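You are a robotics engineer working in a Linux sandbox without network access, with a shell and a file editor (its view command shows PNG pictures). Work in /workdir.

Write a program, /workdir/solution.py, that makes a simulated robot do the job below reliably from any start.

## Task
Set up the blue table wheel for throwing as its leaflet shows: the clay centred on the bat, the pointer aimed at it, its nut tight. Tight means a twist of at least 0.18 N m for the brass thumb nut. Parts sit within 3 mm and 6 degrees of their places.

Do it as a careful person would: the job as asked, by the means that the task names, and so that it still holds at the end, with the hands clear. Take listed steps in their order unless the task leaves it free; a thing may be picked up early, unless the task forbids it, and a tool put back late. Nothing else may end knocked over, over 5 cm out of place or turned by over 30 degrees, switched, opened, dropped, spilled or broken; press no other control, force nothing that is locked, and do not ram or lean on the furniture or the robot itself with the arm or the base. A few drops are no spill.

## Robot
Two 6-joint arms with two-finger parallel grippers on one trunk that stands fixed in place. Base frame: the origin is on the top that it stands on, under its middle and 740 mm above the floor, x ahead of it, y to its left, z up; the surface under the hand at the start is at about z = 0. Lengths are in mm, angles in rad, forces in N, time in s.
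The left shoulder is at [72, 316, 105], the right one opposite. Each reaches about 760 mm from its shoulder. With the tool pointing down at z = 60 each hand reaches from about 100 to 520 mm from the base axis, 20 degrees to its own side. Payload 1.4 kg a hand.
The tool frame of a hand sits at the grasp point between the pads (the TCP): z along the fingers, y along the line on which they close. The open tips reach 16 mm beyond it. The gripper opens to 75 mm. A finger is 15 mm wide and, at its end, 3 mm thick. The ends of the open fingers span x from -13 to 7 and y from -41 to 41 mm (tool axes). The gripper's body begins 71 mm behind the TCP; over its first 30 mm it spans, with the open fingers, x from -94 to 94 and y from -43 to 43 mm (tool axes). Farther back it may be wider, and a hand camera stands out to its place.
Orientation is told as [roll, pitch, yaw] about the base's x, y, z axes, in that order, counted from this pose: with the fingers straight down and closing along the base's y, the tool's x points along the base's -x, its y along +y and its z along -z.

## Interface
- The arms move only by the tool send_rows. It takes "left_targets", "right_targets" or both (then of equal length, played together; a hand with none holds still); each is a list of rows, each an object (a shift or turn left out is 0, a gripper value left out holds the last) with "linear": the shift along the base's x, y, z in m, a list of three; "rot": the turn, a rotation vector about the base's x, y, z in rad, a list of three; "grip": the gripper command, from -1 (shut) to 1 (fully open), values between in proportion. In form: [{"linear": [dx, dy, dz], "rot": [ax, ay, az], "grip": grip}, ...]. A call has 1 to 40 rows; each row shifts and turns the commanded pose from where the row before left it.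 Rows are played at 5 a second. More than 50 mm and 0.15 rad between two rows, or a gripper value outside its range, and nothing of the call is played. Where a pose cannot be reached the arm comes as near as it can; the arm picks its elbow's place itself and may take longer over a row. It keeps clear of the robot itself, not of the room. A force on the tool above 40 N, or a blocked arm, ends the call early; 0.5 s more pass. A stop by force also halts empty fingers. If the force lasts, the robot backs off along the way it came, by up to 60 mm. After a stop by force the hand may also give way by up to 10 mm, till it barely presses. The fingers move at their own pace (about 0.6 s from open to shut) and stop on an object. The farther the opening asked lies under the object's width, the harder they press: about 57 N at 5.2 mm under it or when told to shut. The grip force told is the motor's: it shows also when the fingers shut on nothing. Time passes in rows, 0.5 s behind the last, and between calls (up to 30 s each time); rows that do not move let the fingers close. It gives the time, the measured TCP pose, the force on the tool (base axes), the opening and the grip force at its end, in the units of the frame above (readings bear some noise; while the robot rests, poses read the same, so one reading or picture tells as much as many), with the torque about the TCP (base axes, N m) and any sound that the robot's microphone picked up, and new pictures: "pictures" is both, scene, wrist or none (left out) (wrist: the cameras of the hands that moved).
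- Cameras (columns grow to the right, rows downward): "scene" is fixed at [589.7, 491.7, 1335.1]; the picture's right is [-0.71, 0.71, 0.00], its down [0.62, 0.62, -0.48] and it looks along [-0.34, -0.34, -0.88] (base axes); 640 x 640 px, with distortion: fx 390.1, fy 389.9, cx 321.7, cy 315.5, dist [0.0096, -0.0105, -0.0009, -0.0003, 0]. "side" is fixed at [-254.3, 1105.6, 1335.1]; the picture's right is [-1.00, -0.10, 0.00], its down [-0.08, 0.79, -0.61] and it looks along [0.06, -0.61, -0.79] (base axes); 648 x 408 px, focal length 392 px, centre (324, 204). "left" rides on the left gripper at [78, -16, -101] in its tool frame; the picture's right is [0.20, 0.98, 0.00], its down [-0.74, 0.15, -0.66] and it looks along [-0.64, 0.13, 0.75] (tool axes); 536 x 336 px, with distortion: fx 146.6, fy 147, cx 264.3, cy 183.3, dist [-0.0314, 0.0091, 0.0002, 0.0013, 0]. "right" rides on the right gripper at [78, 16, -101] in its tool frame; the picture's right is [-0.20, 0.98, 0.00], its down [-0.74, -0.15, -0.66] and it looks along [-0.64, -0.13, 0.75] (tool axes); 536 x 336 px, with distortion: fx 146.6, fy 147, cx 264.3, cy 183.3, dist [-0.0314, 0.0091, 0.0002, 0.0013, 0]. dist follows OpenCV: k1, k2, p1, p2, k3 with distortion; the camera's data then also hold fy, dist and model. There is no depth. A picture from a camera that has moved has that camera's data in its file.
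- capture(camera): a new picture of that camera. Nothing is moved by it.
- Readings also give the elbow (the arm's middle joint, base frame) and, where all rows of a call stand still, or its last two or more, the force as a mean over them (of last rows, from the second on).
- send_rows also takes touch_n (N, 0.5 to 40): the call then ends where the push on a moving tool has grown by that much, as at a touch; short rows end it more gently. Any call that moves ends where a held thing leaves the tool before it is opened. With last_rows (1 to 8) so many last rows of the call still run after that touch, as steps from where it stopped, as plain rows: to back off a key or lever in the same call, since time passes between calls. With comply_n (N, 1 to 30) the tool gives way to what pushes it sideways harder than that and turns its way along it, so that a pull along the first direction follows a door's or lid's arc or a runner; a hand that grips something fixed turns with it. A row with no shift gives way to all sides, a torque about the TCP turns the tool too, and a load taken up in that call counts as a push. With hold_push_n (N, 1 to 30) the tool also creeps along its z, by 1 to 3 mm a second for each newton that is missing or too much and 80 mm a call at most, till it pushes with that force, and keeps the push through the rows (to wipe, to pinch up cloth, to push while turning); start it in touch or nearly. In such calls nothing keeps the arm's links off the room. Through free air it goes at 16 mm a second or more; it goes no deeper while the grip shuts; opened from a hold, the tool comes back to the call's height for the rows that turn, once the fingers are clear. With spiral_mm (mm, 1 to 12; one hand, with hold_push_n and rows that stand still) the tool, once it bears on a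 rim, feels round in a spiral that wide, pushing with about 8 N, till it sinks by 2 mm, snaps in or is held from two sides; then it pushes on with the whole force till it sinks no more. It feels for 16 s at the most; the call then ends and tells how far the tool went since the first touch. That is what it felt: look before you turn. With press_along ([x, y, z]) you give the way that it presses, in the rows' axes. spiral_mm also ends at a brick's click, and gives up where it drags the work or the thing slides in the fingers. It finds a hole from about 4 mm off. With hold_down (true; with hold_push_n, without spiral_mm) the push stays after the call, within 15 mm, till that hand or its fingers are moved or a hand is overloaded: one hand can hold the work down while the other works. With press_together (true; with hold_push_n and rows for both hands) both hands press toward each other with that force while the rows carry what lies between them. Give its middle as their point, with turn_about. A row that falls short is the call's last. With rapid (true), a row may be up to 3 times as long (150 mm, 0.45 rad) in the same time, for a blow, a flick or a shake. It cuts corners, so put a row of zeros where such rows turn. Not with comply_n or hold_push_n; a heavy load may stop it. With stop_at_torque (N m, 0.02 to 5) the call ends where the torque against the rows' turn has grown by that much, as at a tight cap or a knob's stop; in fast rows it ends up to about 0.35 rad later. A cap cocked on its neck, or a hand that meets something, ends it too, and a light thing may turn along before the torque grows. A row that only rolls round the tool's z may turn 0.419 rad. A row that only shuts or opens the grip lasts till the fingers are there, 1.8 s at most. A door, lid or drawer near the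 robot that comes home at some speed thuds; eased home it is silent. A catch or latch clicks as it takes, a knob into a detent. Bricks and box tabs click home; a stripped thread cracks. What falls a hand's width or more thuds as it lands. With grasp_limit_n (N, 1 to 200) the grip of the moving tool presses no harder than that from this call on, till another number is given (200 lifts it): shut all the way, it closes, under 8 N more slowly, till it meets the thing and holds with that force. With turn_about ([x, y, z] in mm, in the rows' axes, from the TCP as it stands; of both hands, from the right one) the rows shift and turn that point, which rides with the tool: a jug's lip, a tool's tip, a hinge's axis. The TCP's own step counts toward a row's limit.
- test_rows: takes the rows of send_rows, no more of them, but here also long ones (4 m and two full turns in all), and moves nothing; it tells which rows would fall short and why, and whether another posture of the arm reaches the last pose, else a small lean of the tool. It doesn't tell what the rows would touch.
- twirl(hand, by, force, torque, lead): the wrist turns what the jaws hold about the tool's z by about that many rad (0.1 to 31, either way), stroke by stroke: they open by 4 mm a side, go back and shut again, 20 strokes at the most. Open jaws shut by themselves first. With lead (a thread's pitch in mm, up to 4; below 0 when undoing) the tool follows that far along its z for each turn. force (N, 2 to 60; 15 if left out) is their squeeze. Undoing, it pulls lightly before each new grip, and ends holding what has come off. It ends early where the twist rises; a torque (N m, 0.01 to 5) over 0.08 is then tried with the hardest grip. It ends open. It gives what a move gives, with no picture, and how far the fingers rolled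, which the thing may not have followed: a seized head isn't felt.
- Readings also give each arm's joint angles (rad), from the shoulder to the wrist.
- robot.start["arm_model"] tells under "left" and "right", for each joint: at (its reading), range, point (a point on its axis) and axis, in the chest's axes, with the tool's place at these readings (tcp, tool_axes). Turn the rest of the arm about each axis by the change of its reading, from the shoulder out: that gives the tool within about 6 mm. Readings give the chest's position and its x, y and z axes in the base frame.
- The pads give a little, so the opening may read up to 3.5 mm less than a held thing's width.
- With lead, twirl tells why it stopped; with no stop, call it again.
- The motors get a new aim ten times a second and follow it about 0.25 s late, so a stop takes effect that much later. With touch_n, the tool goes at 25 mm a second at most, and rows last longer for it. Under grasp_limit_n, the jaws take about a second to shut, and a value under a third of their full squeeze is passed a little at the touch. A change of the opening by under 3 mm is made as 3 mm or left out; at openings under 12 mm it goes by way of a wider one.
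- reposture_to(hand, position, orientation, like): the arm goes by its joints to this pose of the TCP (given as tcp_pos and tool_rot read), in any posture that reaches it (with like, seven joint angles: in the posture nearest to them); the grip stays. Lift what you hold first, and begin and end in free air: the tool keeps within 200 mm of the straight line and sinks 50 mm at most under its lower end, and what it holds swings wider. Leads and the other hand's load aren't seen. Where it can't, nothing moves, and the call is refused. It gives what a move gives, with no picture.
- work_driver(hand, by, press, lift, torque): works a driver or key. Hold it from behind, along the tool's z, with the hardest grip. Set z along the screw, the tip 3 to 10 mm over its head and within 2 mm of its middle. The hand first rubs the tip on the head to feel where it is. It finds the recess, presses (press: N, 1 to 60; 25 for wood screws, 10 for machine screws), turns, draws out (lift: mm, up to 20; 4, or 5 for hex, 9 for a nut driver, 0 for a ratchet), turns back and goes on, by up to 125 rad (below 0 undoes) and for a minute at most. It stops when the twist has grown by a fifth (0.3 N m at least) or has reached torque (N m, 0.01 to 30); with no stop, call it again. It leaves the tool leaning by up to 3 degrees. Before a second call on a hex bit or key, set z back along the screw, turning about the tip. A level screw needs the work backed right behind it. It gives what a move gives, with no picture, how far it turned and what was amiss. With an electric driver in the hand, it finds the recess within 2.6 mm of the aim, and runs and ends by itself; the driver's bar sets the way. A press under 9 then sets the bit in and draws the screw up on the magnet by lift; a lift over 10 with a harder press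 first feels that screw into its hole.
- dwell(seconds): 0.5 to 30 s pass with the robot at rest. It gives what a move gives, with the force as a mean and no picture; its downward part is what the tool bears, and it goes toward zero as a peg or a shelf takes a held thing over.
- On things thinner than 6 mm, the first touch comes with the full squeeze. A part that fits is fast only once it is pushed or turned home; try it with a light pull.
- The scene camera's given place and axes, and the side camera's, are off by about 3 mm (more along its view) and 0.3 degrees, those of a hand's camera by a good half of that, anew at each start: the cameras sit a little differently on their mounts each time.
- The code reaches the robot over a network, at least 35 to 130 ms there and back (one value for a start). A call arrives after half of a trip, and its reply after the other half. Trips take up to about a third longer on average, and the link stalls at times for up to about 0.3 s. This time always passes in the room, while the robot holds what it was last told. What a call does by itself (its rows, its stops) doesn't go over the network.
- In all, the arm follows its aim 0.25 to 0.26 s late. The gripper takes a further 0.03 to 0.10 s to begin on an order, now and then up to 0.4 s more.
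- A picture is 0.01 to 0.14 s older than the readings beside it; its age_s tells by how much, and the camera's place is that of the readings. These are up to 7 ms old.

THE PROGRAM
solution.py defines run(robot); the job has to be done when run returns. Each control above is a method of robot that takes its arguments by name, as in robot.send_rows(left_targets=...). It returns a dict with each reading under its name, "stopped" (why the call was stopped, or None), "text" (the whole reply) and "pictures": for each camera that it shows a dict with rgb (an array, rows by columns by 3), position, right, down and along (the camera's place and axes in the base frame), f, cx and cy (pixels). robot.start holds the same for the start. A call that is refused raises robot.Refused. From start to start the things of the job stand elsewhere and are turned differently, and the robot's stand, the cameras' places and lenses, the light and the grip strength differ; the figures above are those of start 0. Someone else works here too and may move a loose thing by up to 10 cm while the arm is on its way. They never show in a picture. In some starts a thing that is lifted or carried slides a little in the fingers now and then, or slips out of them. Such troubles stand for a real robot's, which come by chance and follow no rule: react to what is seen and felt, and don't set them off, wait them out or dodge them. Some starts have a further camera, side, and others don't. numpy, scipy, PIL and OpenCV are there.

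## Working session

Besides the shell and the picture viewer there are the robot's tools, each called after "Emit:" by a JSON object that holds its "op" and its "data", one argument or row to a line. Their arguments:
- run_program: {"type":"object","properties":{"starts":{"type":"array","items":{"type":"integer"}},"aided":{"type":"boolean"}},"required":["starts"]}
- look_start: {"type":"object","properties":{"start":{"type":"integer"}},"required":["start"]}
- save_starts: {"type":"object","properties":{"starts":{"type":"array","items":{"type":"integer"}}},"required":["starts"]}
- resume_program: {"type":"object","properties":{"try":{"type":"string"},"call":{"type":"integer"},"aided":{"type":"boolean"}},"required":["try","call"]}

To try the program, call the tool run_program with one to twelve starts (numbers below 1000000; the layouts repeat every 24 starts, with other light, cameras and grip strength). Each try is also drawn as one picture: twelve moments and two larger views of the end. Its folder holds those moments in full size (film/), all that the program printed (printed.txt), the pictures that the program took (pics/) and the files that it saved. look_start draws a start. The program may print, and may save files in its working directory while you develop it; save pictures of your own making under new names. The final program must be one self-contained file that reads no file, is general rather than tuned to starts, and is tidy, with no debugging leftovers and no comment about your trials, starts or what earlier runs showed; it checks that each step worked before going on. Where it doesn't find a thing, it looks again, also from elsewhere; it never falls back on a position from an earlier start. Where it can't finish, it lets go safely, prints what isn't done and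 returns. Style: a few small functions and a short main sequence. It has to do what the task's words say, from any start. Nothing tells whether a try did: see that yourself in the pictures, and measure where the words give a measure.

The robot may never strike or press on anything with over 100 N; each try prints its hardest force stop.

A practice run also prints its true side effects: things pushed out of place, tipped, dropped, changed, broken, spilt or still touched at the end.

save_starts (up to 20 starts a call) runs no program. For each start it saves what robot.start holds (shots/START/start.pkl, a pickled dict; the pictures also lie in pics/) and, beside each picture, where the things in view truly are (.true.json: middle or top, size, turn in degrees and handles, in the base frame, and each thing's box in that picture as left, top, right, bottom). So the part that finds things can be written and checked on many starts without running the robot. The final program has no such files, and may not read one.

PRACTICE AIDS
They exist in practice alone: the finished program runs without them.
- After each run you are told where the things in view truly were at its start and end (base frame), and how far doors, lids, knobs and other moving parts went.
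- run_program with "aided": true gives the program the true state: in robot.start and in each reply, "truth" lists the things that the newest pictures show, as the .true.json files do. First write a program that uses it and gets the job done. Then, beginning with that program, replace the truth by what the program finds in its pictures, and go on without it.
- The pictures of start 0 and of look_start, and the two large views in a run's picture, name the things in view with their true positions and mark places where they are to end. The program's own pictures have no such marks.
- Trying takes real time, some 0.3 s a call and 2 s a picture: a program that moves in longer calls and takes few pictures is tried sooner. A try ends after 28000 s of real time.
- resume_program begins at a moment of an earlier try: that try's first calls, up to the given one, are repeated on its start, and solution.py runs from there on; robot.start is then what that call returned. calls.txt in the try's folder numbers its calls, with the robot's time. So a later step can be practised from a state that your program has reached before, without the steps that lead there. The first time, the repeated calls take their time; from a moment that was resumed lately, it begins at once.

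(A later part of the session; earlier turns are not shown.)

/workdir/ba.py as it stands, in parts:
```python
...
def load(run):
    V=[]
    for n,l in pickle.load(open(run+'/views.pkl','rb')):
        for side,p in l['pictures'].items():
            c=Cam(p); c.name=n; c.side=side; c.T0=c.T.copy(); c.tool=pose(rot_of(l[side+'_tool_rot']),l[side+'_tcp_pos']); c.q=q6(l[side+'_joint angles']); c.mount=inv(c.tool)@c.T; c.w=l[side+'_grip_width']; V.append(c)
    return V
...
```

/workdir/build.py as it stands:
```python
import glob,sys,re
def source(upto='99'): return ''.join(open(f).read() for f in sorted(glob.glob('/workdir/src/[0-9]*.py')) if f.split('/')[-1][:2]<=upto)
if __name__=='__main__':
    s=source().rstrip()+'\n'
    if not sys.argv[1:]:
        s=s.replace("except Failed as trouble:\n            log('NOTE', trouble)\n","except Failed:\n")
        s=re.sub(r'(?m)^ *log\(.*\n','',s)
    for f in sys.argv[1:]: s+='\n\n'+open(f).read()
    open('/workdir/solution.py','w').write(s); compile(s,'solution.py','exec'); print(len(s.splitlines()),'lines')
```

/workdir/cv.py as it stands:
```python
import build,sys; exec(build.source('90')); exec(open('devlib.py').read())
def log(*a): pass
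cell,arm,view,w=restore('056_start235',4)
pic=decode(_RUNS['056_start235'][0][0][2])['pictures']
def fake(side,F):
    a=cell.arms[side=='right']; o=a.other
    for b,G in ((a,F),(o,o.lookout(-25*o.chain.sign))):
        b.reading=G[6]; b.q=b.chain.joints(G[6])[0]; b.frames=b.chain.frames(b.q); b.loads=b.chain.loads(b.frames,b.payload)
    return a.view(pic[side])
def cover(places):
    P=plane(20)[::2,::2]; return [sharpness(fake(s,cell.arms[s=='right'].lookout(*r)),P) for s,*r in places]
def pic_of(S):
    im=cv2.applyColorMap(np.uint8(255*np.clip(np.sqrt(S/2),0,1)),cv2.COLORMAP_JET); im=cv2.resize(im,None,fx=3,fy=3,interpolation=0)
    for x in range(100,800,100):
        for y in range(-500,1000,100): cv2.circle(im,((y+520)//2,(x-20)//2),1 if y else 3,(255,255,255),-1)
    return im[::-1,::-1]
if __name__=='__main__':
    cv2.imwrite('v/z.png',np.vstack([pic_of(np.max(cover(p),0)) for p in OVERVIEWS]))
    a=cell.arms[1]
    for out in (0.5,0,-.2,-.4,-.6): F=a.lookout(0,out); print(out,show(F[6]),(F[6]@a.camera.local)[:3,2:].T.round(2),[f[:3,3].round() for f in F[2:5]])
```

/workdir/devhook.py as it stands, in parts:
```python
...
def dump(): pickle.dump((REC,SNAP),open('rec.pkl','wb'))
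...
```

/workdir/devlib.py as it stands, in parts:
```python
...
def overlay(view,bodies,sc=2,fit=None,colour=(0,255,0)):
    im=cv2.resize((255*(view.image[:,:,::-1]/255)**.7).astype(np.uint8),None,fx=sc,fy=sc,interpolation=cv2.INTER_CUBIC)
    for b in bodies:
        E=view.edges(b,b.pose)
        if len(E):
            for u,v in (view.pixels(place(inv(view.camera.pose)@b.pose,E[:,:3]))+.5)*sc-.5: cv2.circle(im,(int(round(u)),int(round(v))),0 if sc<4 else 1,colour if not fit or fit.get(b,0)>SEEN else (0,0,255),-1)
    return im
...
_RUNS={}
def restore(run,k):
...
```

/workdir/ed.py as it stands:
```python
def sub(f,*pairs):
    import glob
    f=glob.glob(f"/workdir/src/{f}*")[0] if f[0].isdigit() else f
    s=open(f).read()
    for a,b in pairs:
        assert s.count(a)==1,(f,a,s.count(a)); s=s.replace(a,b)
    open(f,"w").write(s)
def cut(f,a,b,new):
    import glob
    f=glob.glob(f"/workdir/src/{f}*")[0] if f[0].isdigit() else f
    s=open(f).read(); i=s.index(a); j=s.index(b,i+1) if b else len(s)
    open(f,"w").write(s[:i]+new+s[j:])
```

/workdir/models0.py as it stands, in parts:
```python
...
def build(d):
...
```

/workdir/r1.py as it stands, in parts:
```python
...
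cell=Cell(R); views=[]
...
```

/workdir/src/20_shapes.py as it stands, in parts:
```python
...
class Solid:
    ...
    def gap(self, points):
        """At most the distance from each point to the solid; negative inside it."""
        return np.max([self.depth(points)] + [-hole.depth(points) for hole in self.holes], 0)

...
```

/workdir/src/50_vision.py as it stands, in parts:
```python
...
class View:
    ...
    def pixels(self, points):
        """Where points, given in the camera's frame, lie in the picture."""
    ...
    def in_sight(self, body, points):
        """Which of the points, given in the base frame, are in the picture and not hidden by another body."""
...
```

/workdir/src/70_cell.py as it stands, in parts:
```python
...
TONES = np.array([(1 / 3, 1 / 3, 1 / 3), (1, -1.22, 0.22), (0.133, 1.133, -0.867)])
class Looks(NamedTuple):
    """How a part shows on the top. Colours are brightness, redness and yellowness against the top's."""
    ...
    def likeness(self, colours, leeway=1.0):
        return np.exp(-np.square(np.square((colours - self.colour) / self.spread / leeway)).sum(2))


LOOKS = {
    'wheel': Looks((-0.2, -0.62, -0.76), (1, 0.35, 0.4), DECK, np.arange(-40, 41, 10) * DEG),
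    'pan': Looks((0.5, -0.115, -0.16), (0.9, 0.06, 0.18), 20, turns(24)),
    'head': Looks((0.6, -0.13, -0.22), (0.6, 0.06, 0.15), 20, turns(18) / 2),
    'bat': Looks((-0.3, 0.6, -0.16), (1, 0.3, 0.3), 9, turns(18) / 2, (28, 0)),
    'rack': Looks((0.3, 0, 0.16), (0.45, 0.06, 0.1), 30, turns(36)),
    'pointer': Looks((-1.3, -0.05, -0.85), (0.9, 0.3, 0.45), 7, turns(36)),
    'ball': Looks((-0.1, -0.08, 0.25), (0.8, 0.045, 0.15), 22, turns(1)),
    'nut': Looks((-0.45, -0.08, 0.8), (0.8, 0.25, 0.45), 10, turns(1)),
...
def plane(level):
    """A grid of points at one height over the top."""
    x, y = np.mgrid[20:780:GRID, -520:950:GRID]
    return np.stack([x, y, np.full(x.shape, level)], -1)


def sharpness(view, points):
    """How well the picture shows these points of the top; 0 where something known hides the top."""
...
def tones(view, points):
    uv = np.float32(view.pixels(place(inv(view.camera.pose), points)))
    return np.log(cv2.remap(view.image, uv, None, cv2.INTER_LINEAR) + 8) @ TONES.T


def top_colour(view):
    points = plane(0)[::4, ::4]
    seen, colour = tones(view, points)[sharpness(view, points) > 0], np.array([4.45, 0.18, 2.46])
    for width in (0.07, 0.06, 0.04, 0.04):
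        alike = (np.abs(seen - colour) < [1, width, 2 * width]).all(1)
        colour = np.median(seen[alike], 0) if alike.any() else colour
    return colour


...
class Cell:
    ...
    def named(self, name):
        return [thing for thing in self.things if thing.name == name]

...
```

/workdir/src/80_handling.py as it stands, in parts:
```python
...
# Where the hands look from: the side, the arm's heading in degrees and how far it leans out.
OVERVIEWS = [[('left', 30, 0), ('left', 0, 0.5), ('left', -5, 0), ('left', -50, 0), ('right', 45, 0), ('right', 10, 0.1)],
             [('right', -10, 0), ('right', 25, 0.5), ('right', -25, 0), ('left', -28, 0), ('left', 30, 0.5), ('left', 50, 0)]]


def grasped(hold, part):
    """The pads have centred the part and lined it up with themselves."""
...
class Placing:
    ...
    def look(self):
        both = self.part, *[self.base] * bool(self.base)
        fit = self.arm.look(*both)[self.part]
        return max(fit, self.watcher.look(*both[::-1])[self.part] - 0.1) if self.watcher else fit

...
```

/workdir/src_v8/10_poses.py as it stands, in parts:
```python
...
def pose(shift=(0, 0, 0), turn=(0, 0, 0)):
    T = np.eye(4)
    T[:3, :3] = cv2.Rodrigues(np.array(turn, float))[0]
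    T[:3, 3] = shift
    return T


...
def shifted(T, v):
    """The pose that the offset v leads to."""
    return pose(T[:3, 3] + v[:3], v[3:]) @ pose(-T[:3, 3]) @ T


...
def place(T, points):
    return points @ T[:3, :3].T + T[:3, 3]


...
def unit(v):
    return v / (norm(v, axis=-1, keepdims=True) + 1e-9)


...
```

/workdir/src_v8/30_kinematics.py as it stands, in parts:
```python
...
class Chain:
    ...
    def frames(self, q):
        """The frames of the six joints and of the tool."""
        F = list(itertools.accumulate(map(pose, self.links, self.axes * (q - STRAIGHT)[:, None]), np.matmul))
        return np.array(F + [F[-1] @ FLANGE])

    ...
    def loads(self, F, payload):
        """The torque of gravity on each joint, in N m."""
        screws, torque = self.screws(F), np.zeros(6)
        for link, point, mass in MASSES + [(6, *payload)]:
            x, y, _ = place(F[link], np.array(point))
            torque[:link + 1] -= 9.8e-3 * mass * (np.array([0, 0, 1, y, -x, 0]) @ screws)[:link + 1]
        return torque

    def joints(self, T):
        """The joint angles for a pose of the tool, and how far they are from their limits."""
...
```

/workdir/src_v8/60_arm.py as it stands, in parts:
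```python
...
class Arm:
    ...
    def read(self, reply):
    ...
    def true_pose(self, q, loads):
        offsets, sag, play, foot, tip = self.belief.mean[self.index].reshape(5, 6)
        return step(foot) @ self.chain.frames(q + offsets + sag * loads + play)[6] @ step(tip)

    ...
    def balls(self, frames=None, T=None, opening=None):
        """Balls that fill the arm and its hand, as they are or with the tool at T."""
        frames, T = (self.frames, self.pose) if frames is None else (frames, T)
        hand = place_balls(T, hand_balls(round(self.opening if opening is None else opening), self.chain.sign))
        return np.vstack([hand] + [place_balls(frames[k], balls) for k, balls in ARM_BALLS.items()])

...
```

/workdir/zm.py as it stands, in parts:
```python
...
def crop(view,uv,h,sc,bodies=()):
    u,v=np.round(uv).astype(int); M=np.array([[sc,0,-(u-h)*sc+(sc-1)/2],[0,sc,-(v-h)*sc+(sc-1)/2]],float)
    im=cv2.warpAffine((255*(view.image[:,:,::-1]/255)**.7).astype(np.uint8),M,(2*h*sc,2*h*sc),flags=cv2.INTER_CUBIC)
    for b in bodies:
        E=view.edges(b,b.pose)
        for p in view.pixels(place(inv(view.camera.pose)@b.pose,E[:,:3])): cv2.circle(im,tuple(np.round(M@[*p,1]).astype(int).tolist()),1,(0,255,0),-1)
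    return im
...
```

View /workdir/v/z.png

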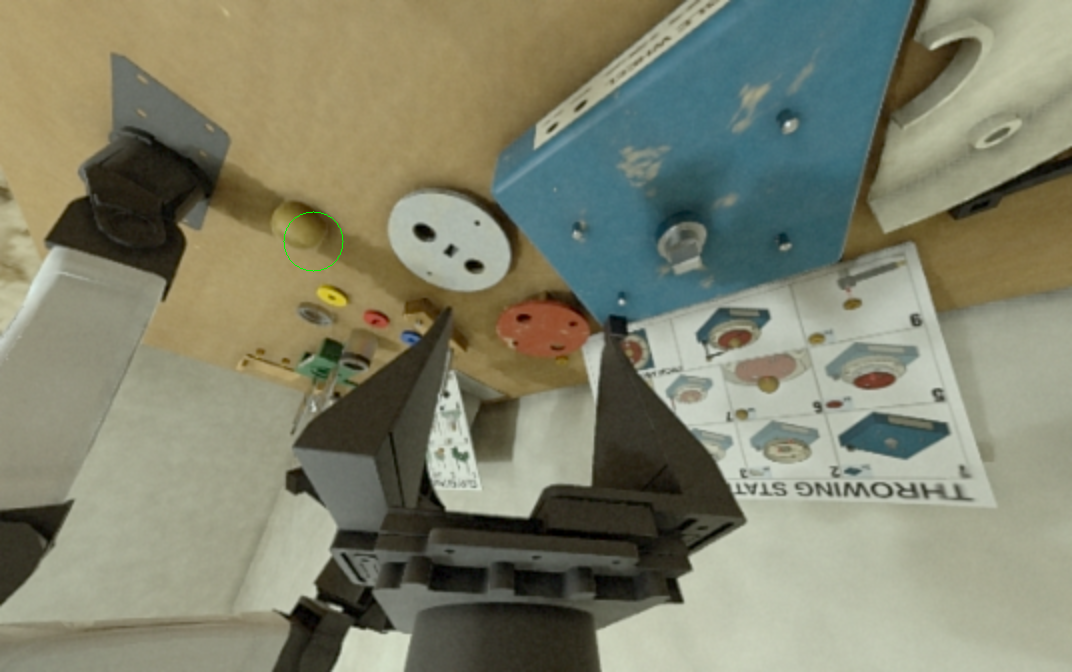

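```bash
cd /workdir && cat > cb.py <<'E'
import build,glob,os; exec(build.source('90')); exec(open('devlib.py').read())
def log(*a): pass
OUT=[]
for d in sorted(glob.glob('runs/05[2346]_*'))+sorted(glob.glob('runs/04[4-9]_*')):
    r=d[5:]
    if not os.path.exists(d+'/rec.pkl'): continue
    _RUNS.clear()
    try: _RUNS[r]=pickle.load(open(d+'/rec.pkl','rb'))
    except Exception: continue
    REC,SNAP=_RUNS[r]; got={'left':0,'right':0}; last=-99
    for k,S in SNAP.items():
        if k>260 or k<last+8 or got[S['side']]>=3 or not any(t[0]=='ball' and t[4] is None for t in S['things']): continue
        c,a,v,w=restore(r,k); b=c.named('ball')[0]; e=v.camera.pose[:3,3]-b.middle; D=norm(e)
        if not 180<D<600 or e[2]/D<.45: continue
        u=unit(np.cross(e,Z)); ww=np.cross(unit(e),u)
        P=np.array([b.middle+i*u+j*ww+26*unit(e) for i in range(-18,19,6) for j in range(-18,19,6) if i*i+j*j<400])
        if not v.in_sight(b,P).all(): continue
        tc=top_colour(v); t=(tones(v,P[None])-tc)[0]; OUT.append((r,k,S['side'],D,tc,t)); got[S['side']]+=1; last=k
pickle.dump(OUT,open('cb.pkl','wb')); print(len(OUT))
E
timeout 560 python cb.py
```

```text
40
```

```bash
cd /workdir && sed -i 's/k>260 or k<last+8 or got\[S\[.side.\]\]>=3/k>330 or k<last+4 or got[S["side"]]>=4/; s/180<D<600 or e\[2\]\/D<.45/90<D<600 or e[2]\/D<.4/' cb.py && timeout 570 python cb.py; python - <<'E'
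import pickle,numpy as np
np.set_printoptions(precision=3,suppress=True,linewidth=200)
O=pickle.load(open('/workdir/cb.pkl','rb'))
for nm,f in (('far',lambda o:o[3]>180),('near',lambda o:o[3]<=180)):
    M=np.array([np.median(o[5],0) for o in O if f(o)]); print(nm,len(M)); print(np.percentile(M,[0,3,10,50,90,97,100],axis=0).T)
print(np.percentile([o[4] for o in O],[0,3,10,50,90,97,100],axis=0).T)
E
```

```text
173
far 87
[[-0.511 -0.483 -0.442 -0.272 -0.078  0.037  0.217]
 [-0.081 -0.077 -0.072 -0.062 -0.054 -0.051 -0.05 ]
 [ 0.154  0.158  0.175  0.205  0.253  0.264  0.283]]
near 86
[[-0.974 -0.946 -0.726 -0.496  0.008  0.163  0.225]
 [-0.084 -0.08  -0.078 -0.062 -0.033 -0.006  0.003]
 [-0.02   0.156  0.2    0.235  0.274  0.28   0.325]]
[[4.332 4.393 4.437 4.596 4.767 4.857 4.977]
 [0.102 0.116 0.124 0.159 0.188 0.205 0.211]
 [2.329 2.347 2.374 2.443 2.507 2.52  2.554]]
```

```bash
cd /workdir && cat > cv3.py <<'E'
from cv import *
ims=[]
for r,k in (('056_start235',10),('052_start211',10),('056_start243',10)):
    c,a,v,w=restore(r,k); tc=top_colour(v); print(tc)
    T=np.log(v.image+8)@TONES.T-tc
    ch=[np.uint8(np.clip(128+T[...,i]*s,0,255)) for i,s in ((1,800),(2,300))]+[np.uint8(255*LOOKS['ball'].likeness(T))]
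    ims.append(np.hstack([x[:220,:400] for x in ch]))
cv2.imwrite('v/z.png',np.vstack(ims))
c,a,v,w=restore('056_start235',10); T=np.log(cv2.blur(v.image,(3,3))+8)@TONES.T-top_colour(v)
print(T[85:135:4,150].T)
E
python cv3.py
```

```text
[4.11 0.11 2.31]
[4.59 0.15 2.47]
[4.3  0.13 2.42]
[[ 0.67  0.61  0.59  0.43 -0.25 -0.55 -0.07  0.23  0.4   0.29  0.48  0.56  0.58]
 [-0.07 -0.07 -0.07 -0.06 -0.   -0.05 -0.13 -0.14 -0.13 -0.14 -0.08 -0.07 -0.07]
 [ 0.05  0.07  0.05  0.01 -0.03  0.26  0.3   0.29  0.23  0.22  0.07  0.09  0.09]]
```

View /workdir/v/z.png

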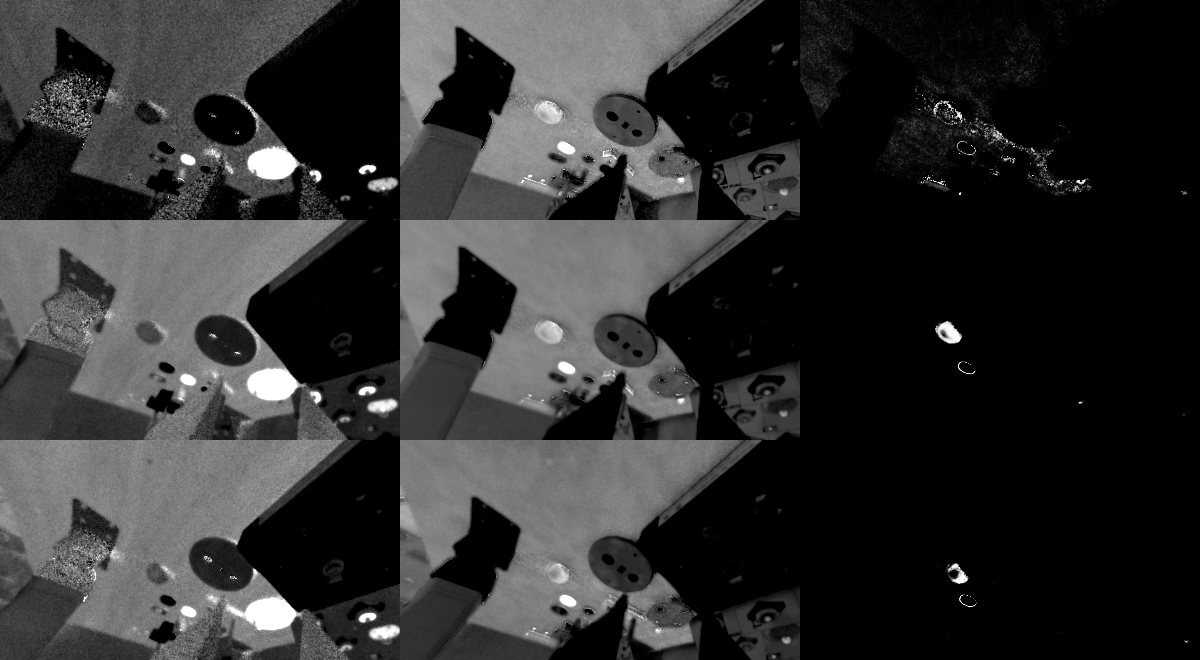

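```bash
cd /workdir && cat > tc.py <<'E'
import build,glob,os; exec(build.source('90')); exec(open('devlib.py').read())
def log(*a): pass
D={}
for d in sorted(glob.glob('runs/0[2-5]*_start*'))[::-1]:
    n=int(d.split('start')[1]); r=d[5:]
    if n in D or not os.path.exists(d+'/rec.pkl') or 'cand wheel' not in open(d+'/log.txt').read(20000): continue
    _RUNS.clear()
    try: _RUNS[r]=pickle.load(open(d+'/rec.pkl','rb'))
    except Exception: continue
    REC,SNAP=_RUNS[r]; ks=list(SNAP); L=[]
    try:
        for k in ks[:6]+ks[8::25]:
            c,a,v,w=restore(r,k); P=plane(0)[::4,::4]; s=sharpness(v,P); L.append((k,a.side,np.float32(tones(v,P)[s>0]),np.float32(s[s>0])))
    except Exception as e: print(r,e); continue
    D[n]=L; pickle.dump(D,open('tc.pkl','wb'))
print(len(D))
E
timeout 570 python tc.py | tail -5
```

```text
73
```

```bash
cd /workdir && cat > tc2.py <<'E'
import pickle,numpy as np
np.set_printoptions(precision=3,suppress=True,linewidth=200)
D=pickle.load(open('tc.pkl','rb'))
def old(seen):
    colour=np.array([4.45, 0.18, 2.46])
    for width in (0.07, 0.06, 0.04, 0.04):
        alike = (np.abs(seen - colour) < [1, width, 2 * width]).all(1)
        colour = np.median(seen[alike], 0) if alike.any() else colour
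    return colour
def new(seen):
    colour=np.array([4.55, 0.16, 2.45])
    seen=seen[seen[:,2]-.4*seen[:,0]>.38]
    for width in (0.25,0.1, 0.06, 0.04, 0.04):
        alike = (np.abs(seen - colour) < [1, width, 2 * width]).all(1)
        colour = np.median(seen[alike], 0) if alike.any() else colour
    return colour
if __name__=='__main__':
  for f in (old,new):
    A=[];E=[];E2=[]
    for n,L in D.items():
        for s in('left','right'):
            C=np.array([f(x[2]) for x in L[:6] if x[1]==s]); m=np.median(C,0); A.append(m); E+=list(C-m)
            C=[f(x[2])-m for x in L[6:] if x[1]==s]; E2+=C
    A=np.array(A); A=np.c_[A,A[:,2]-.4*A[:,0]]; q=[0,1,10,50,90,99,100]
    print(f.__name__,len(A)); print(np.percentile(A,q,axis=0).T); print(np.percentile(E,q,axis=0).T); print(np.percentile(E2,q,axis=0).T)
  d=np.array([new(x[2])-old(x[2]) for L in D.values() for x in L[:6]]); print(np.percentile(d,q,axis=0).T)
  # share of brownish points
  print(np.percentile([(np.abs(x[2]-new(x[2]))<[1,.04,.08]).all(1).sum()/max(1,((x[2][:,2]-.4*x[2][:,0]>.38)&(np.abs(x[2]-[4.55,.16,2.45])<[1,.25,.5]).all(1)).sum()) for L in D.values() for x in L[:6]],q))
E
python tc2.py
```

```text
old 146
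[[4.226 4.238 4.304 4.457 4.567 4.667 4.69 ]
 [0.073 0.08  0.128 0.163 0.196 0.218 0.225]
 [2.295 2.344 2.398 2.468 2.51  2.533 2.535]
 [0.56  0.582 0.624 0.687 0.734 0.762 0.771]]
[[-0.301 -0.23  -0.123  0.     0.149  0.229  0.293]
 [-0.017 -0.016 -0.006  0.     0.022  0.031  0.035]
 [-0.064 -0.033 -0.016  0.     0.016  0.028  0.042]]
[[-0.559 -0.319 -0.134  0.035  0.219  0.383  0.487]
 [-0.035 -0.02  -0.011 -0.003  0.002  0.049  0.1  ]
 [-0.156 -0.097 -0.057 -0.02   0.016  0.044  0.165]]
new 146
[[4.225 4.238 4.311 4.457 4.567 4.667 4.69 ]
 [0.057 0.08  0.128 0.163 0.196 0.218 0.225]
 [2.295 2.349 2.398 2.468 2.51  2.533 2.535]
 [0.56  0.582 0.621 0.687 0.734 0.762 0.771]]
[[-0.301 -0.23  -0.122  0.     0.147  0.229  0.293]
 [-0.017 -0.015 -0.006  0.     0.022  0.031  0.035]
 [-0.064 -0.033 -0.016  0.     0.016  0.028  0.042]]
[[-0.559 -0.319 -0.134  0.038  0.225  0.383  0.487]
 [-0.055 -0.02  -0.011 -0.003  0.002  0.028  0.08 ]
 [-0.156 -0.096 -0.057 -0.02   0.015  0.042  0.155]]
[[-0.017 -0.002  0.     0.     0.     0.001  0.339]
 [-0.063 -0.     0.     0.     0.     0.     0.   ]
 [-0.    -0.     0.     0.     0.     0.     0.055]]
[0.559 0.617 0.681 0.763 0.818 0.848 0.891]
```

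```bash
cd /workdir && cp -r src src_v9 && python - <<'E'
from ed import *
sub('70',("""    points = plane(0)[::4, ::4]
    seen, colour = tones(view, points)[sharpness(view, points) > 0], np.array([4.45, 0.18, 2.46])
    for width in (0.07, 0.06, 0.04, 0.04):
        alike = (np.abs(seen - colour) < [1, width, 2 * width]).all(1)
""",'''    """The commonest brown on the top, with this camera's colour cast."""
    points = plane(0)[::4, ::4]
    seen, colour = tones(view, points)[sharpness(view, points) > 0], np.array([4.55, 0.16, 2.45])
    for width in (0.25, 0.1, 0.06, 0.04, 0.04):
        alike = (np.abs(seen - colour) < [1, width, 2 * width]).all(1) & (seen[:, 2] - 0.4 * seen[:, 0] > 0.38)
'''),("Looks((-0.1, -0.08, 0.25), (0.8, 0.045, 0.15)","Looks((-0.1, -0.088, 0.25), (0.8, 0.055, 0.15)"))
sub('80',("""OVERVIEWS = [[('left', 30, 0), ('left', 0, 0.5), ('left', -5, 0), ('left', -50, 0), ('right', 45, 0), ('right', 10, 0.1)],
             [('right', -10, 0), ('right', 25, 0.5), ('right', -25, 0), ('left', -28, 0), ('left', 30, 0.5), ('left', 50, 0)]]
""","""OVERVIEWS = [[('left', 30, 0), ('left', 0, 0.5), ('left', -5, 0), ('left', -50, 0),
              ('right', 45, 0), ('right', 25, -0.55), ('right', 10, 0.1)],
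             [('right', -10, -0.3), ('right', 25, 0.5), ('right', 70, 0.1),
              ('left', -70, 0.3), ('left', -28, 0), ('left', 0, -0.55), ('left', 30, 0.5), ('left', 50, 0)]]
"""))
E
grep -nE "^STEP|FREE|SEAT|watch" runs/056_start232/log.txt | tail -28 | cut -c1-120;  grep -E "^ +look" runs/056_start232/log.txt | awk '{k=substr($1,5)+0; if(k>=245){ s=""; for(i=1;i<=NF;i++) if($i ~ /^(ball|BALL)/) s=$i; printf "%d%s:%s ", k,$2,substr(s,6,14)}}'
```

```text
224:   SEAT [-0.1   0.34  0.63 -2.25 -0.41 -0.56]
228:   FREE [ 0.14  0.37  0.04 -0.03  0.01  0.01]
229:STEP bat
261:   SEAT [ 0.11  0.81  0.24 -0.26 -0.32 -0.05]
265:   FREE [ 0.23  0.65  0.03 -0.15 -0.69  0.13]
266:STEP clay
278:   watch left 4.78 [ 237.  -123.   167.8  132.4   76.4  -48.2]
282:   watch left 4.78 [ 155.2 -123.   167.8   71.6  124.   -26.1]
286:   watch left 4.32 [196.1 -43.1 105.4  83.7  83.7 -58.6]
306:   watch right 5.39 [ 226.9 -182.8   91.8  -22.8  173.5    1. ]
310:   watch right 5.23 [ 194.6 -189.2   98.  -128.8   98.8   28.6]
348:   watch left 2.16 [322.  234.6 212.1  56.8  98.4 -39.8]
380:   SEAT [-0.83  0.25  1.17 -0.55  0.91 -0.25]
385:   FREE [-0.32  1.17  0.06 -0.57 -0.72 -0.11]
386:STEP post
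411:   watch left 1.96 [416.5 144.8 241.2  64.3 111.3 -33.5]
445:   SEAT [ 0.12 -1.92 -0.11  0.15 -0.43  0.01]
450:   FREE [ 0.31 -0.46  0.08  0.76  0.21 -0.07]
451:STEP pointer
476:   watch right 2.12 [415.4 -89.7 257.9 -49.3  85.3  45.1]
496:   SEAT [ 0.55 -0.6   0.34 -1.   -2.43  0.22]
501:   FREE [ 0.48 -0.85  0.28 -1.82 -5.21 -2.67]
502:STEP nut
529:   watch left 2.24 [412.5  99.8 254.2  37.1  89.6 -34. ]
544:   SEAT [ 0.01 -0.07  0.37  0.46 -0.26  0.4 ]
549:   FREE [-0.02 -0.15  0.13 -0.05  0.2   0.04]
550:STEP tightening the nut
802:STEP aiming the pointer
245r::0.59([ 246l:0.75 249r:0.68([-0.3 250l:0.86 253r: 255r: 257r: 263r: 267r: 270l:0.52 271r:0.58 272l:0.53 275r:0.53 276l:0.56 279r:0.52 280l:0.54 282r:0.61 283l:0.52 285r:0.59 286l:0.54 287r:0.57 288l:0.50 291r:0.60 292l:0.49 296r:0.65 297l:0.47 299r:0.76 300l:0.50 303r:0.69 304l:0.52 307l: 309l: 312l: 317l: 321l: 324r:0.52 325l: 326r:0.53 328l: 329r:0.55 332l: 333r:0.52 335l: 336r:0.57 339l:0.49 340r:0.55 343l: 344r:0.53 347r: 349r: 353r: 359r: 363r: 366l:0.62 367r:0.51 368l:0.58 371r:0.52 372l:0.44 374r:0.50 375l:0.50 377r:0.49 378l:0.64 381r:0.27 382l:0.69 385l:0.37 391l:0.30 400l:0.21 406l:0.26 412l:0.28 418l:0.29 424l:0.32 430l:0.26 436l:0.24 442l:0.34 448l:0.27 454l:0.31 460l:0.24 466l:0.30 473l:0.27 479l:0.30 485l:0.33 491l:0.33 500l:0.29 506l:0.27 512l:0.30 518l:0.30 524l:0.30 530l:0.27 536l:0.32 542l:0.29 554l:0.57 559l:0.60 561l:0.60 563l:0.63 567l:0.32 573l:0.26 579l:0.31 593l:0.58 600l:0.45 607l:0.53 
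```

```bash
cd /workdir && sed -n 345,412p runs/056_start232/log.txt | grep -vE "^\s+(try|route|ERR|cand)" | sed -E 's/ +/ /g; s/ M \[[^]]*\]//; s/ (pan|head|pin|rack|rest|poin|nut|post)?:[0-9.]+(![0-9]+)?(\([^)]*\))?/ /g; s/ +/ /g' | cut -c1-210; python zm.py 056_start232 45 246 249 250 270:0,0,22 >/dev/null 2>&1; python - <<'E'
import sys; sys.argv=['x']
exec(open('/workdir/zm.py').read().split("if __name__")[0])
ims=[]
for k in (245,246,249,250,271,299,382,607):
    c,arm,view,wanted=restore('056_start232',k); arm.look(*wanted,view=view); b=c.named('ball')[0]
    Q=place(inv(view.camera.pose),b.middle); uv=view.pixels(Q); h=int(min(90,45*150/Q[2])); sc=max(1,200//h)
    A=cv2.resize(crop(view,uv,h,sc,[b]+c.named('bat')),(320,320),interpolation=cv2.INTER_AREA); cv2.putText(A,f'{k}{arm.side[0]}',(2,14),0,.5,(255,0,255)); ims.append(A)
cv2.imwrite('v/z.png',np.vstack([np.hstack(ims[:4]),np.hstack(ims[4:])]))
E
```

```text
216 t464.3 r n26 at [374. 126.2 165.1] want [187.1 319.8 124.8] lag [-2.6 -2.5 -0.1] F [ 0.3 -1.3 -0.7] w 49.2 9.1 
217 t471.9 l n34 at [320.3 235.3 210.6] want [ -9.9 -189.2 -31. ] lag [-1.7 0.6 -1.4] F [0.9 0.5 0.3] w 74.9 0.1 
 watch left 2.16 [322. 234.6 212.1 56.8 98.4 -39.8]
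 look218 l [-0.7 1.3 -0.2 -0.1 0.1 0.2] WHEE:0.82 bat:0.79 ball:0.89
 look219 r [-0.7 0.8 0.5 0. -0.1 0.1] BALL*:0.76 BAT:0.61 whee:0.73 
 look220 l [-0.1 0.1 -0. -0. -0. 0. ] BAT:0.82 BALL:0.89 whee:0.83 
221 t476.7 r n2 {'touch_n': 15} at [378.2 129.3 155.2] want [ 4.2 1.7 -5.9] lag [ 1.6 0.7 -3.9] F [3. 4. 0.1] w 49.2 9.3 
222 t477.6 r n1 {'touch_n': 15} at [377.5 129.7 157.7] want [-1.1 -0.5 2.8] lag [ 0.4 0.8 -0.3] F [ 0.1 1.6 -2. ] w 49.2 9.0 
223 t478.4 r n1 {'touch_n': 15} at [377.2 129.7 159.9] want [-0.5 -0.6 0.9] lag [0.2 0.6 1.3] F [-0.9 -0.6 -3.3] w 49.2 8.7 
 look224 r [ 0.2 -0.2 -1.1 -0.1 0.1 -0. ] BALL*:0.71 BAT:0.61 whee:0.70 
 look225 l [ 0.1 0.2 0. 0. -0. 0. ] BAT:0.80 BALL:0.78 whee:0.81 
226 t482.2 r n2 {'touch_n': 15} at [375.2 128. 152.5] want [-0.8 -0.4 -5.9] lag [-1.5 -1. -0.7] F [2.4 3. 0.2] w 49.2 9.2 
227 t483.0 r n1 {'touch_n': 15} at [375.6 127.7 152.3] want [1.1 0.7 0.4] lag [-0.7 -1. -0.6] F [ 2.4 0.8 -0.5] w 49.2 9.4 
228 t483.8 r n1 {'touch_n': 15} at [376.7 128.3 153.6] want [0.7 0.8 0.5] lag [ 0.4 -0.2 0.8] F [ 0.4 -1.8 -2. ] w 49.2 9.3 
229 t484.6 r n1 {'touch_n': 15} at [376.7 128.4 153.1] want [-0. 0.4 -0.3] lag [ 0. -0.3 -0.2] F [ 1.6 1.2 -0.1] w 49.2 9.5 
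 look230 r [ 0.4 -0.4 0.1 -0. -0. -0.1] BALL*:0.74 BAT:0.70 whee:0.60 
 look231 l [-0. 0.1 0. -0. -0. 0. ] BAT:0.80 BALL:0.65 whee:0.78 
232 t488.6 r n3 {'touch_n': 3} at [376.6 128.8 149.3] want [-0.3 1.3 -4.6] lag [-0.2 -0.3 0.8] F [ 0.8 2.5 -0.5] w 49.2 8.7 
 look233 r [ 0.7 -0.4 0.2 0. -0. -0. ] BALL*:0.63([ 0.4 0. -0.6]2.1) BAT:0.71 whee:0.60 
 look234 l [-0. 0. 0. -0. -0. 0.] BAT:0.79 BALL:0.83 whee:0.76 
 left [ 0.34 -1.01 0.84]
 look235 r [ 0. -0. 0. -0. 0. 0.] BALL*:0.63([ 0.3 0. -0.3]1.2) BAT:0.71 whee:0.56 
 look236 l [-0. 0. 0. -0. -0. 0.] BAT:0.80 BALL:0.79 whee:0.75 
237 t495.0 r n2 {'touch_n': 15} at [377. 130.5 158. ] want [-0.9 1.3 8.9] lag [ 0.7 0.7 -0.6] F [ 2.2 2.4 -0.7] w 49.2 8.5 
 look238 r [ 0.3 -0.3 -0.4 -0.1 0. -0. ] BALL*:0.59 BAT:0.73 whee:0.61 
 look239 l [-0. 0. 0. -0. -0. 0.] BAT:0.78 BALL:0.75 whee:0.77 
240 t498.4 r n1 {'touch_n': 15} at [376. 130.3 152. ] want [-0.7 -0.5 -4.7] lag [-0.3 0.5 -0.7] F [ 1.6 0.9 -0.6] w 49.2 8.3 
241 t499.2 r n1 {'touch_n': 15} at [376.6 129.8 152.4] want [ 0.2 -0.4 0.4] lag [ 0.3 -0.1 -0. ] F [ 1.3 1.3 -0.7] w 49.2 9.3 
 look242 r [-0.2 0.1 -0.1 0. 0. 0. ] BALL*:0.69 BAT:0.72 whee:0.56 
 look243 l [-0. 0. 0. -0. -0. 0.] BAT:0.78 BALL:0.57 whee:0.75 
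244 t503.1 r n3 {'touch_n': 3} at [376.2 129.3 149.4] want [ 0. -0.2 -4.1] lag [-0.1 -0.4 1.1] F [ 0.8 1.3 -0.6] w 49.2 9.2 
 look245 r [-0.1 0.1 0.5 0. 0. 0. ] BALL*:0.59([ 0.3 -0. -0.4]1.6) BAT:0.75 whee:0.58 
 look246 l [ 0. 0. 0. -0. -0. 0.] BAT:0.82 BALL:0.75 whee:0.73 
 left [-0.83 0.25 1.17]
 SEAT [-0.83 0.25 1.17 -0.55 0.91 -0.25]
247 t506.7 r n1 at [376.5 131.2 151.7] want [0. 0. 0.] lag [0.4 1.6 1.4] F [0.7 1.6 0.8] w 74.9 0.1 
248 t508.3 r n5 at [377.6 132.3 205. ] want [-0. -0.6 49.9] lag [1.1 1.1 3.2] F [-1.8 -3.2 -1.6] w 74.9 0.1 
 look249 r [-0.1 -0.4 0.3 -0. 0. -0. ] BALL:0.68([-0.3 1.2 0.1]0.9) BAT:0.81 whee:0.74 
 look250 l [ 0. -0. 0. 0. -0. 0.] BAT:0.80 BALL:0.86 whee:0.71 
 FREE [-0.32 1.17 0.06 -0.57 -0.72 -0.11]
STEP post
PLAN post right 0.88 False [ -5. 0. 56.3 0. 135. 0. ]
251 t518.5 l n34 at [329.8 424.7 243.1] want [ 10.6 188.1 30.6] lag [-0.1 -0.5 0.8] F [ 0.6 -0.4 -0.7] w 74.9 0.1 
252 t525.2 r n28 at [ 408.6 -283. 105. ] want [ 36.2 -411.3 -102.3] lag [-1.5 -0.7 -1.2] F [ 0.9 -0.3 0.9] w 51.2 0.1 
 look253 r [-0.3 0.3 0. 0.1 -0. -0.1] RACK:0.87 POST:0.74 whee:0.71 
254 t527.0 r n1 {'touch_n': 10} at [ 410.9 -281.7 106.2] want [1.8 0.1 1.1] lag [0.9 0.8 0. ] F [ 1.7 -0.7 0.6] w 51.2 0.1 
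 look255 r [ 0. -0.7 0.2 -0. -0.1 -0.1] RACK:0.88 POST:0.80 whee:0.66 
256 t529.7 r n5 {'touch_n': 10} at [ 425.4 -282.3 85.6] want [ 15.1 -0.6 -20.6] lag [-0.5 0.4 0.1] F [-0.8 0.1 0.4] w 51.2 0.1 
 look257 r [ 0. 0.3 0.5 0. -0.1 0.1] RACK:0.86 POST:0.76 whee:0.16 
258 t532.6 r n6 {'touch_n': 10} at [ 444.3 -283.5 60.7] want [ 20. -1.3 -25.3] lag [-1. -0.6 0.4] F [-1.9 -0.1 -0.3] w 51.2 0.0 
259 t533.5 r n1 {'touch_n': 10} at [ 445.7 -283.1 61.8] want [0.7 0.4 0. ] lag [ 0.7 -0. 1.1] F [-0.4 0.4 0.3] w 51.2 0.0 
260 t534.3 r n1 {'touch_n': 10} at [ 445.7 -283.6 61.1] want [-0.2 0.1 -0.6] lag [ 0.2 -0.6 -0.1] F [-0.7 0.2 0.7] w 51.2 0.1 
261 t535.1 r n1 {'touch_n': 10} at [ 446.1 -283.5 60.5] want [-0.2 0.4 -0.2] lag [ 0.6 -0.3 -0.4] F [ 0.2 -0.2 0.4] w 51.2 0.2 
262 t535.9 r n1 {'touch_n': 10} at [ 445.5 -282.5 60. ] want [-0.4 0.3 0.1] lag [-0.2 0.7 -0.6] F [1.4 0. 0.4] w 51.2 0.2 
 look263 r [ 0.1 -0.9 0.2 -0. -0. -0.1] POST:0.72 
264 t538.1 r n1 {'grasp_limit_n': 200} at [ 445.9 -282.9 60.2] want [0. 0. 0.] lag [0.3 0.4 0. ] F [-0.8 0.3 -1. ] w 11.2 53.9 
265 t540.2 r n7 at [ 445.4 -283. 94.1] want [ 0.1 0.2 36.3] lag [-0.6 -0.1 -2.1] F [-0.9 -0.1 -2.5] w 11.2 53.9 
266 t541.0 r n1 at [ 445.5 -283.1 109.4] want [-0. 0.1 15. ] lag [ 0.1 -0.1 0.3] F [-0.8 -0.5 -1.6] w 11.2 54.1 
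 look267 r [ 0. -0.3 0.1 0. -0. -0.1] POST*:0.86 
268 t547.0 r n22 at [478.8 26.7 191.5] want [ 28.8 308.1 82.7] lag [ 0.2 -1.2 1.7] F [-1.1 -0.3 -0.5] w 11.2 54.0 
269 t554.3 l n32 at [416. 144.6 240.4] want [ 85.3 -277.5 -1.7] lag [-0.2 0.3 -0.8] F [0.2 0.6 0.1] w 74.9 0.0 
 watch left 1.96 [416.5 144.8 241.2 64.3 111.3 -33.5]
 look270 l [ 0.3 0.4 0.8 0. -0.1 0.1] WHEE:0.64 bat:0.87 ball:0.52
```

View /workdir/v/z.png

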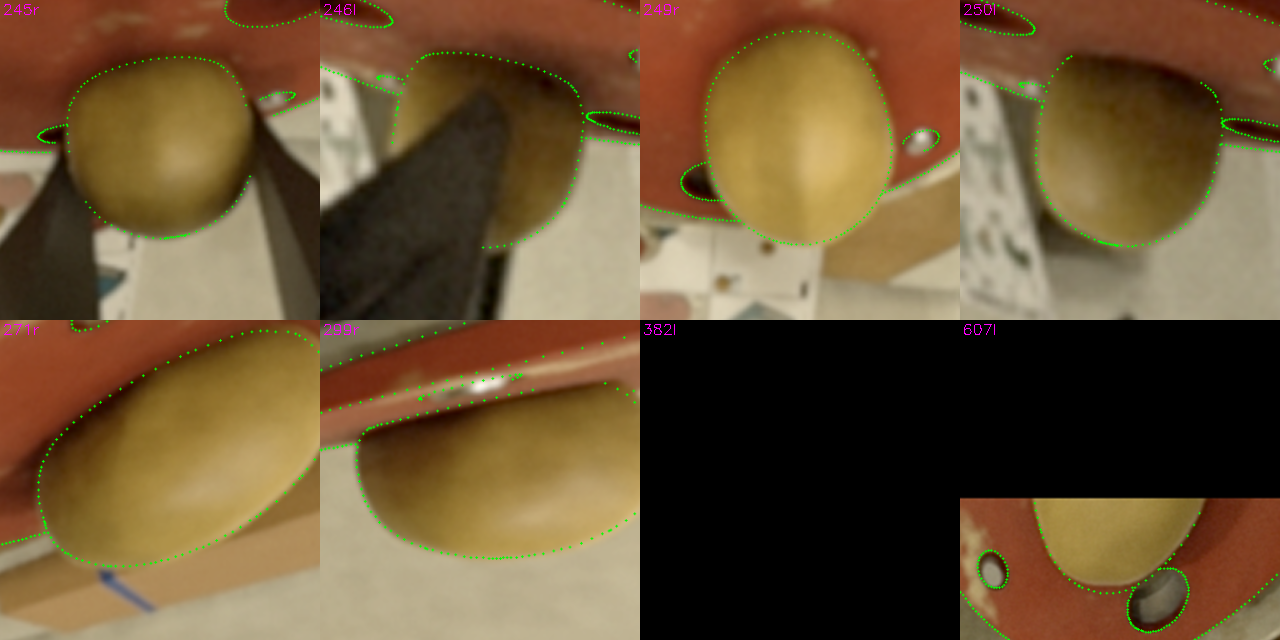

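```bash
cd /workdir && cat > gb.py <<'E'
import build,sys; exec(build.source('90')); exec(open('devlib.py').read())
def log(*a): pass
def gaps(run,names=('ball',),limit=14):
    import glob
    _RUNS.clear(); _RUNS[run]=pickle.load(open(glob.glob(f'runs/{run}*')[0]+'/rec.pkl','rb')); REC,SNAP=_RUNS[run]; out=[]; cell=None
    for k in range(1,len(REC)):
        if k in SNAP:
            S=SNAP[k]; b=[t for t in S['things'] if t[0]=='ball']
            if b and b[0][4] is not None and b[0][4]>1 and (cell is None or k>last+12): cell=restore(run,k)[0]; last=k
        if cell is None: continue
        for a in cell.arms:
            rows=REC[k][1].get(a.side+'_targets')
            if not rows or 'pictures' in REC[k][1]: continue
            a.read(REC[k-1][2]); T=a.reading; Ts=[]
            for r in rows: T=shifted(T,np.r_[np.array(r['linear'])*1000,r['rot']]); Ts.append(T)
            a.read(REC[k][2])
            if REC[k][2]['stopped']: Ts=[]
            Ts=Ts[:-1]+[a.reading]; best=(99,)
            for i,T in enumerate(Ts):
                q,_=a.chain.joints(T); F=a.chain.frames(q); B=a.balls(F,a.true_pose(q,a.chain.loads(F,a.payload)))
                for th in cell.things:
                    if th.name in names and not th.held:
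                        for s in th.shape.solids:
                            g=s.gap(place(inv(th.pose),B[:,:3]))-B[:,3]; j=g.argmin(); best=min(best,(round(g[j],1),i+1,len(Ts),B[j,3]))
            if best[0]<limit: out.append((k,a.side[0],*best,a.force))
    return out
if __name__=='__main__':
    for o in gaps(sys.argv[1]):
        if o[0]<400 or o[2]<8: print(*o)
E
python gb.py 056_start232 | head -40; python - <<'E'
import sys; sys.argv=['x']
exec(open('/workdir/zm.py').read().split("if __name__")[0])
ims=[]
for k in (324,340,344,367,374,377,381,385):
    c,arm,view,wanted=restore('056_start232',k); arm.look(*wanted,view=view); b=c.named('ball')[0]
    Q=place(inv(view.camera.pose),b.middle); uv=view.pixels(Q); h=int(min(90,55*150/Q[2])); sc=max(1,200//h)
    A=cv2.resize(crop(view,uv,h,sc,[b]+c.named('bat')),(320,320),interpolation=cv2.INTER_AREA); cv2.putText(A,f'{k}{arm.side[0]}',(2,14),0,.5,(255,0,255)); ims.append(A)
cv2.imwrite('v/z.png',np.vstack([np.hstack(ims[:4]),np.hstack(ims[4:])]))
E
```

```text
(no output)
```

View /workdir/v/z.png

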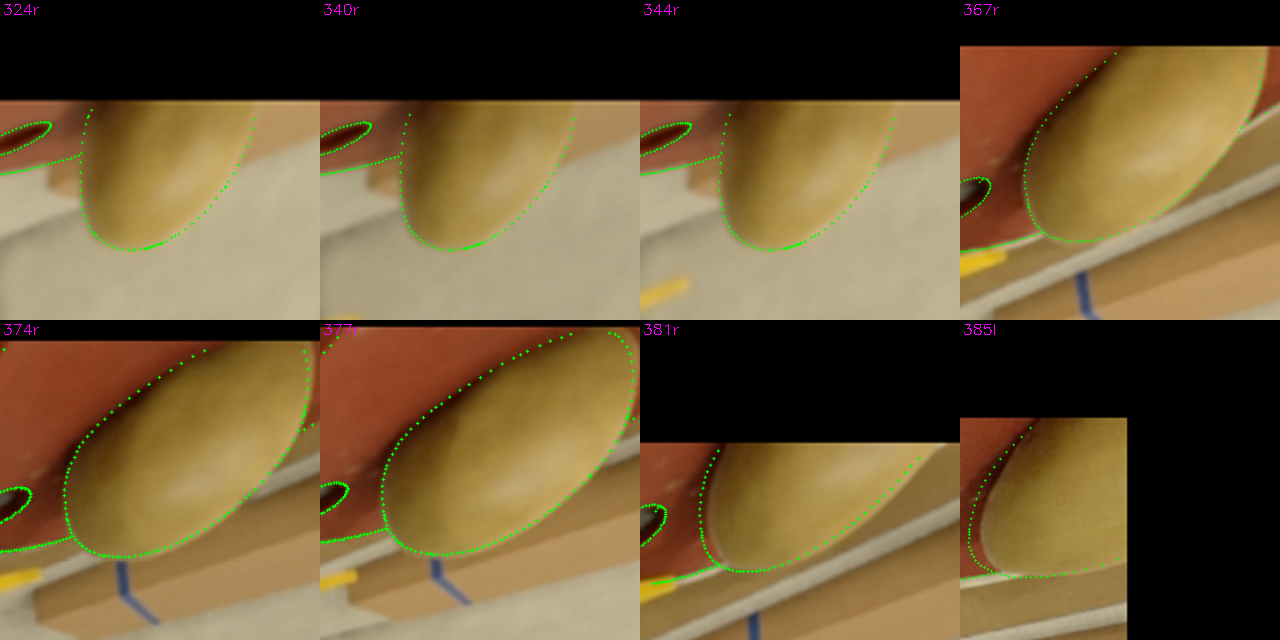

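```bash
cd /workdir && sed -n 527,556p runs/056_start232/log.txt | sed -E 's/ +/ /g' | cut -c1-230; python - <<'E'
import sys; sys.argv=['x']
exec(open('/workdir/zm.py').read().split("if __name__")[0])
ims=[]
for k in (377,381,378,382):
    c,arm,view,wanted=restore('056_start232',k); arm.look(*wanted,view=view)
    ims.append(cv2.resize(overlay(view,c.things[1:],2),None,fx=.7,fy=.7,interpolation=cv2.INTER_AREA)); print(k,arm.camera.pose[:3,3])
cv2.imwrite('v/z.png',np.vstack([np.hstack(ims[:2]),np.hstack(ims[2:])]))
E
```

```text
 route 1.0 249.0
365 t713.4 l n33 at [411.7 100.9 254. ] want [ 84.8 -322.6 12.3] lag [-0.7 1.2 -0.1] F [ 0.6 -0.1 1.3] M [0.01, 0.02, 0.02] w 74.2 0.1 
 watch left 2.24 [412.5 99.8 254.2 37.1 89.6 -34. ]
 look366 l [ 0.1 -0.3 -0.5 -0.1 0.2 0.1] WHEE:0.00 post:0.91 poin:0.70 nut:0.68 ball:0.62
 look367 r [ 0.9 -0.5 -0.1 -0. -0.1 -0.1] NUT*:0.85 POST:0.89 whee:0.75 head:0.58 pan:0.75 pan:0.74 bat:0.88 poin:0.70 ball:0.51
 look368 l [ 0. -0. -0. -0. 0. -0.] POST:0.93 NUT:0.67 poin:0.73 ball:0.58
369 t717.6 r n2 {'touch_n': 15} at [473.6 26.1 228.9] want [-1.4 3.3 -7.4] lag [-1.7 -0.7 -0.4] F [2.2 0.5 0.9] M [0.0, 0.03, 0.0] w 25.7 54.5 
370 t718.4 r n1 {'touch_n': 15} at [474.9 27.2 229.2] want [1.2 0.4 0.3] lag [0.1 0.7 0. ] F [1.8 0.7 0.5] M [-0.01, 0.03, 0.02] w 25.7 53.9 
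 look371 r [-0.3 -0.1 0. 0. 0.1 0. ] NUT*:0.81 POST:0.88 whee:0.72 head:0.54 pan:0.74 pan:0.79 bat:0.89 poin:0.73 ball:0.52
 look372 l [ 0. -0. -0. 0. -0. -0.] POST:0.93 NUT:0.68 poin:0.71 ball:0.44
373 t721.8 r n2 {'touch_n': 15} at [475.2 26.7 223. ] want [ 0.5 -0.4 -5.9] lag [ 0.2 -0. -0.4] F [2.6 1.3 0.6] M [-0.03, 0.01, 0.0] w 25.7 53.6 
 look374 r [-0.1 0.1 -0.1 -0. 0. 0.1] NUT*:0.86 POST:0.83 whee:0.71 head:0.71 pan:0.75 pan:0.57 bat:0.85 poin:0.75 ball:0.50
 look375 l [ 0.1 -0. -0. -0. 0. 0. ] POST:0.91 NUT:0.85 poin:0.72 ball:0.50
376 t725.9 r n6 {'touch_n': np.int64(5)} at [476.3 27.6 214.8] want [ -0.3 0.1 -11.9] lag [1.4 0.8 4.1] F [0.6 1.6 2.5] M [-0.11, 0.09, 0.02] w 25.7 54.0 
 look377 r [-0.1 0.1 0.3 0. -0. 0. ] NUT*:0.72 POST:0.79([ 0.2 -0.3 -0. ]1.4) whee:0.64 head:0.70 pan:0.80 bat:0.89 poin:0.74 ball:0.49
 look378 l [ 0.1 -0.1 0. 0. -0. -0. ] POST:0.93 NUT:0.82 poin:0.73 ball:0.64
 left [ 0.01 -0.07 0.37]
 SEAT [ 0.01 -0.07 0.37 0.46 -0.26 0.4 ]
379 t729.3 r n1 at [476. 28.1 213.2] want [0. 0. 0.] lag [-0.6 0.4 -2.1] F [1.1 0.8 0.7] M [-0.01, 0.04, 0.02] w 46.5 0.0 
380 t730.7 r n4 at [477.1 29. 249.3] want [-0.1 -0.2 31.9] lag [1. 0.9 4.1] F [-2.3 -1.6 -1.7] M [0.02, 0.03, 0.01] w 46.5 0.0 
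 look381 r [-0. -0.1 0.3 -0. -0. 0. ] NUT:0.68 POST:0.84 whee:0.79 head:0.35 pan:0.72 bat:0.76 poin:0.70 ball:0.27
 look382 l [ 0.1 -0.1 -0. 0. 0. -0. ] POST:0.92 NUT:0.84 poin:0.74 ball:0.69
 FREE [-0.02 -0.15 0.13 -0.05 0.2 0.04]
STEP tightening the nut
 route 1.0 247.0
383 t740.9 r n34 at [ 331.6 -425.9 240.1] want [-141.5 -450.9 -7.5] lag [ 1.8 -1. -1.9] F [ 0.7 -0.1 0. ] M [0.01, 0.02, 0.0] w 46.5 0.1 
 route 1.0 256.0
384 t747.3 l n28 at [472.3 28. 243.1] want [ 60.5 -66.9 -8.8] lag [-1. -1.7 -0.2] F [1. 0. 0.9] M [0.0, -0.01, -0.01] w 40.3 0.0 
 look385 l [-0.4 -1.3 0.4 0.1 -0.2 -0.1] NUT:0.75 POST:0.85 whee:0.70 head:0.82 pan:0.76 bat:0.86 poin:0.71 ball:0.37
386 t749.4 l n1 at [473.2 29.1 234.7] want [ 1.4 2.7 -10.6] lag [-0.1 -0.7 1.9] F [-2. 2.4 -2.9] M [-0.04, 0.01, -0.07] w 40.3 0.1 
377 [377.69 -55.16 215.2 ]
381 [378.46 -54.22 247.06]
378 [324.25 164.84 184.59]
382 [324.29 164.84 184.61]
```

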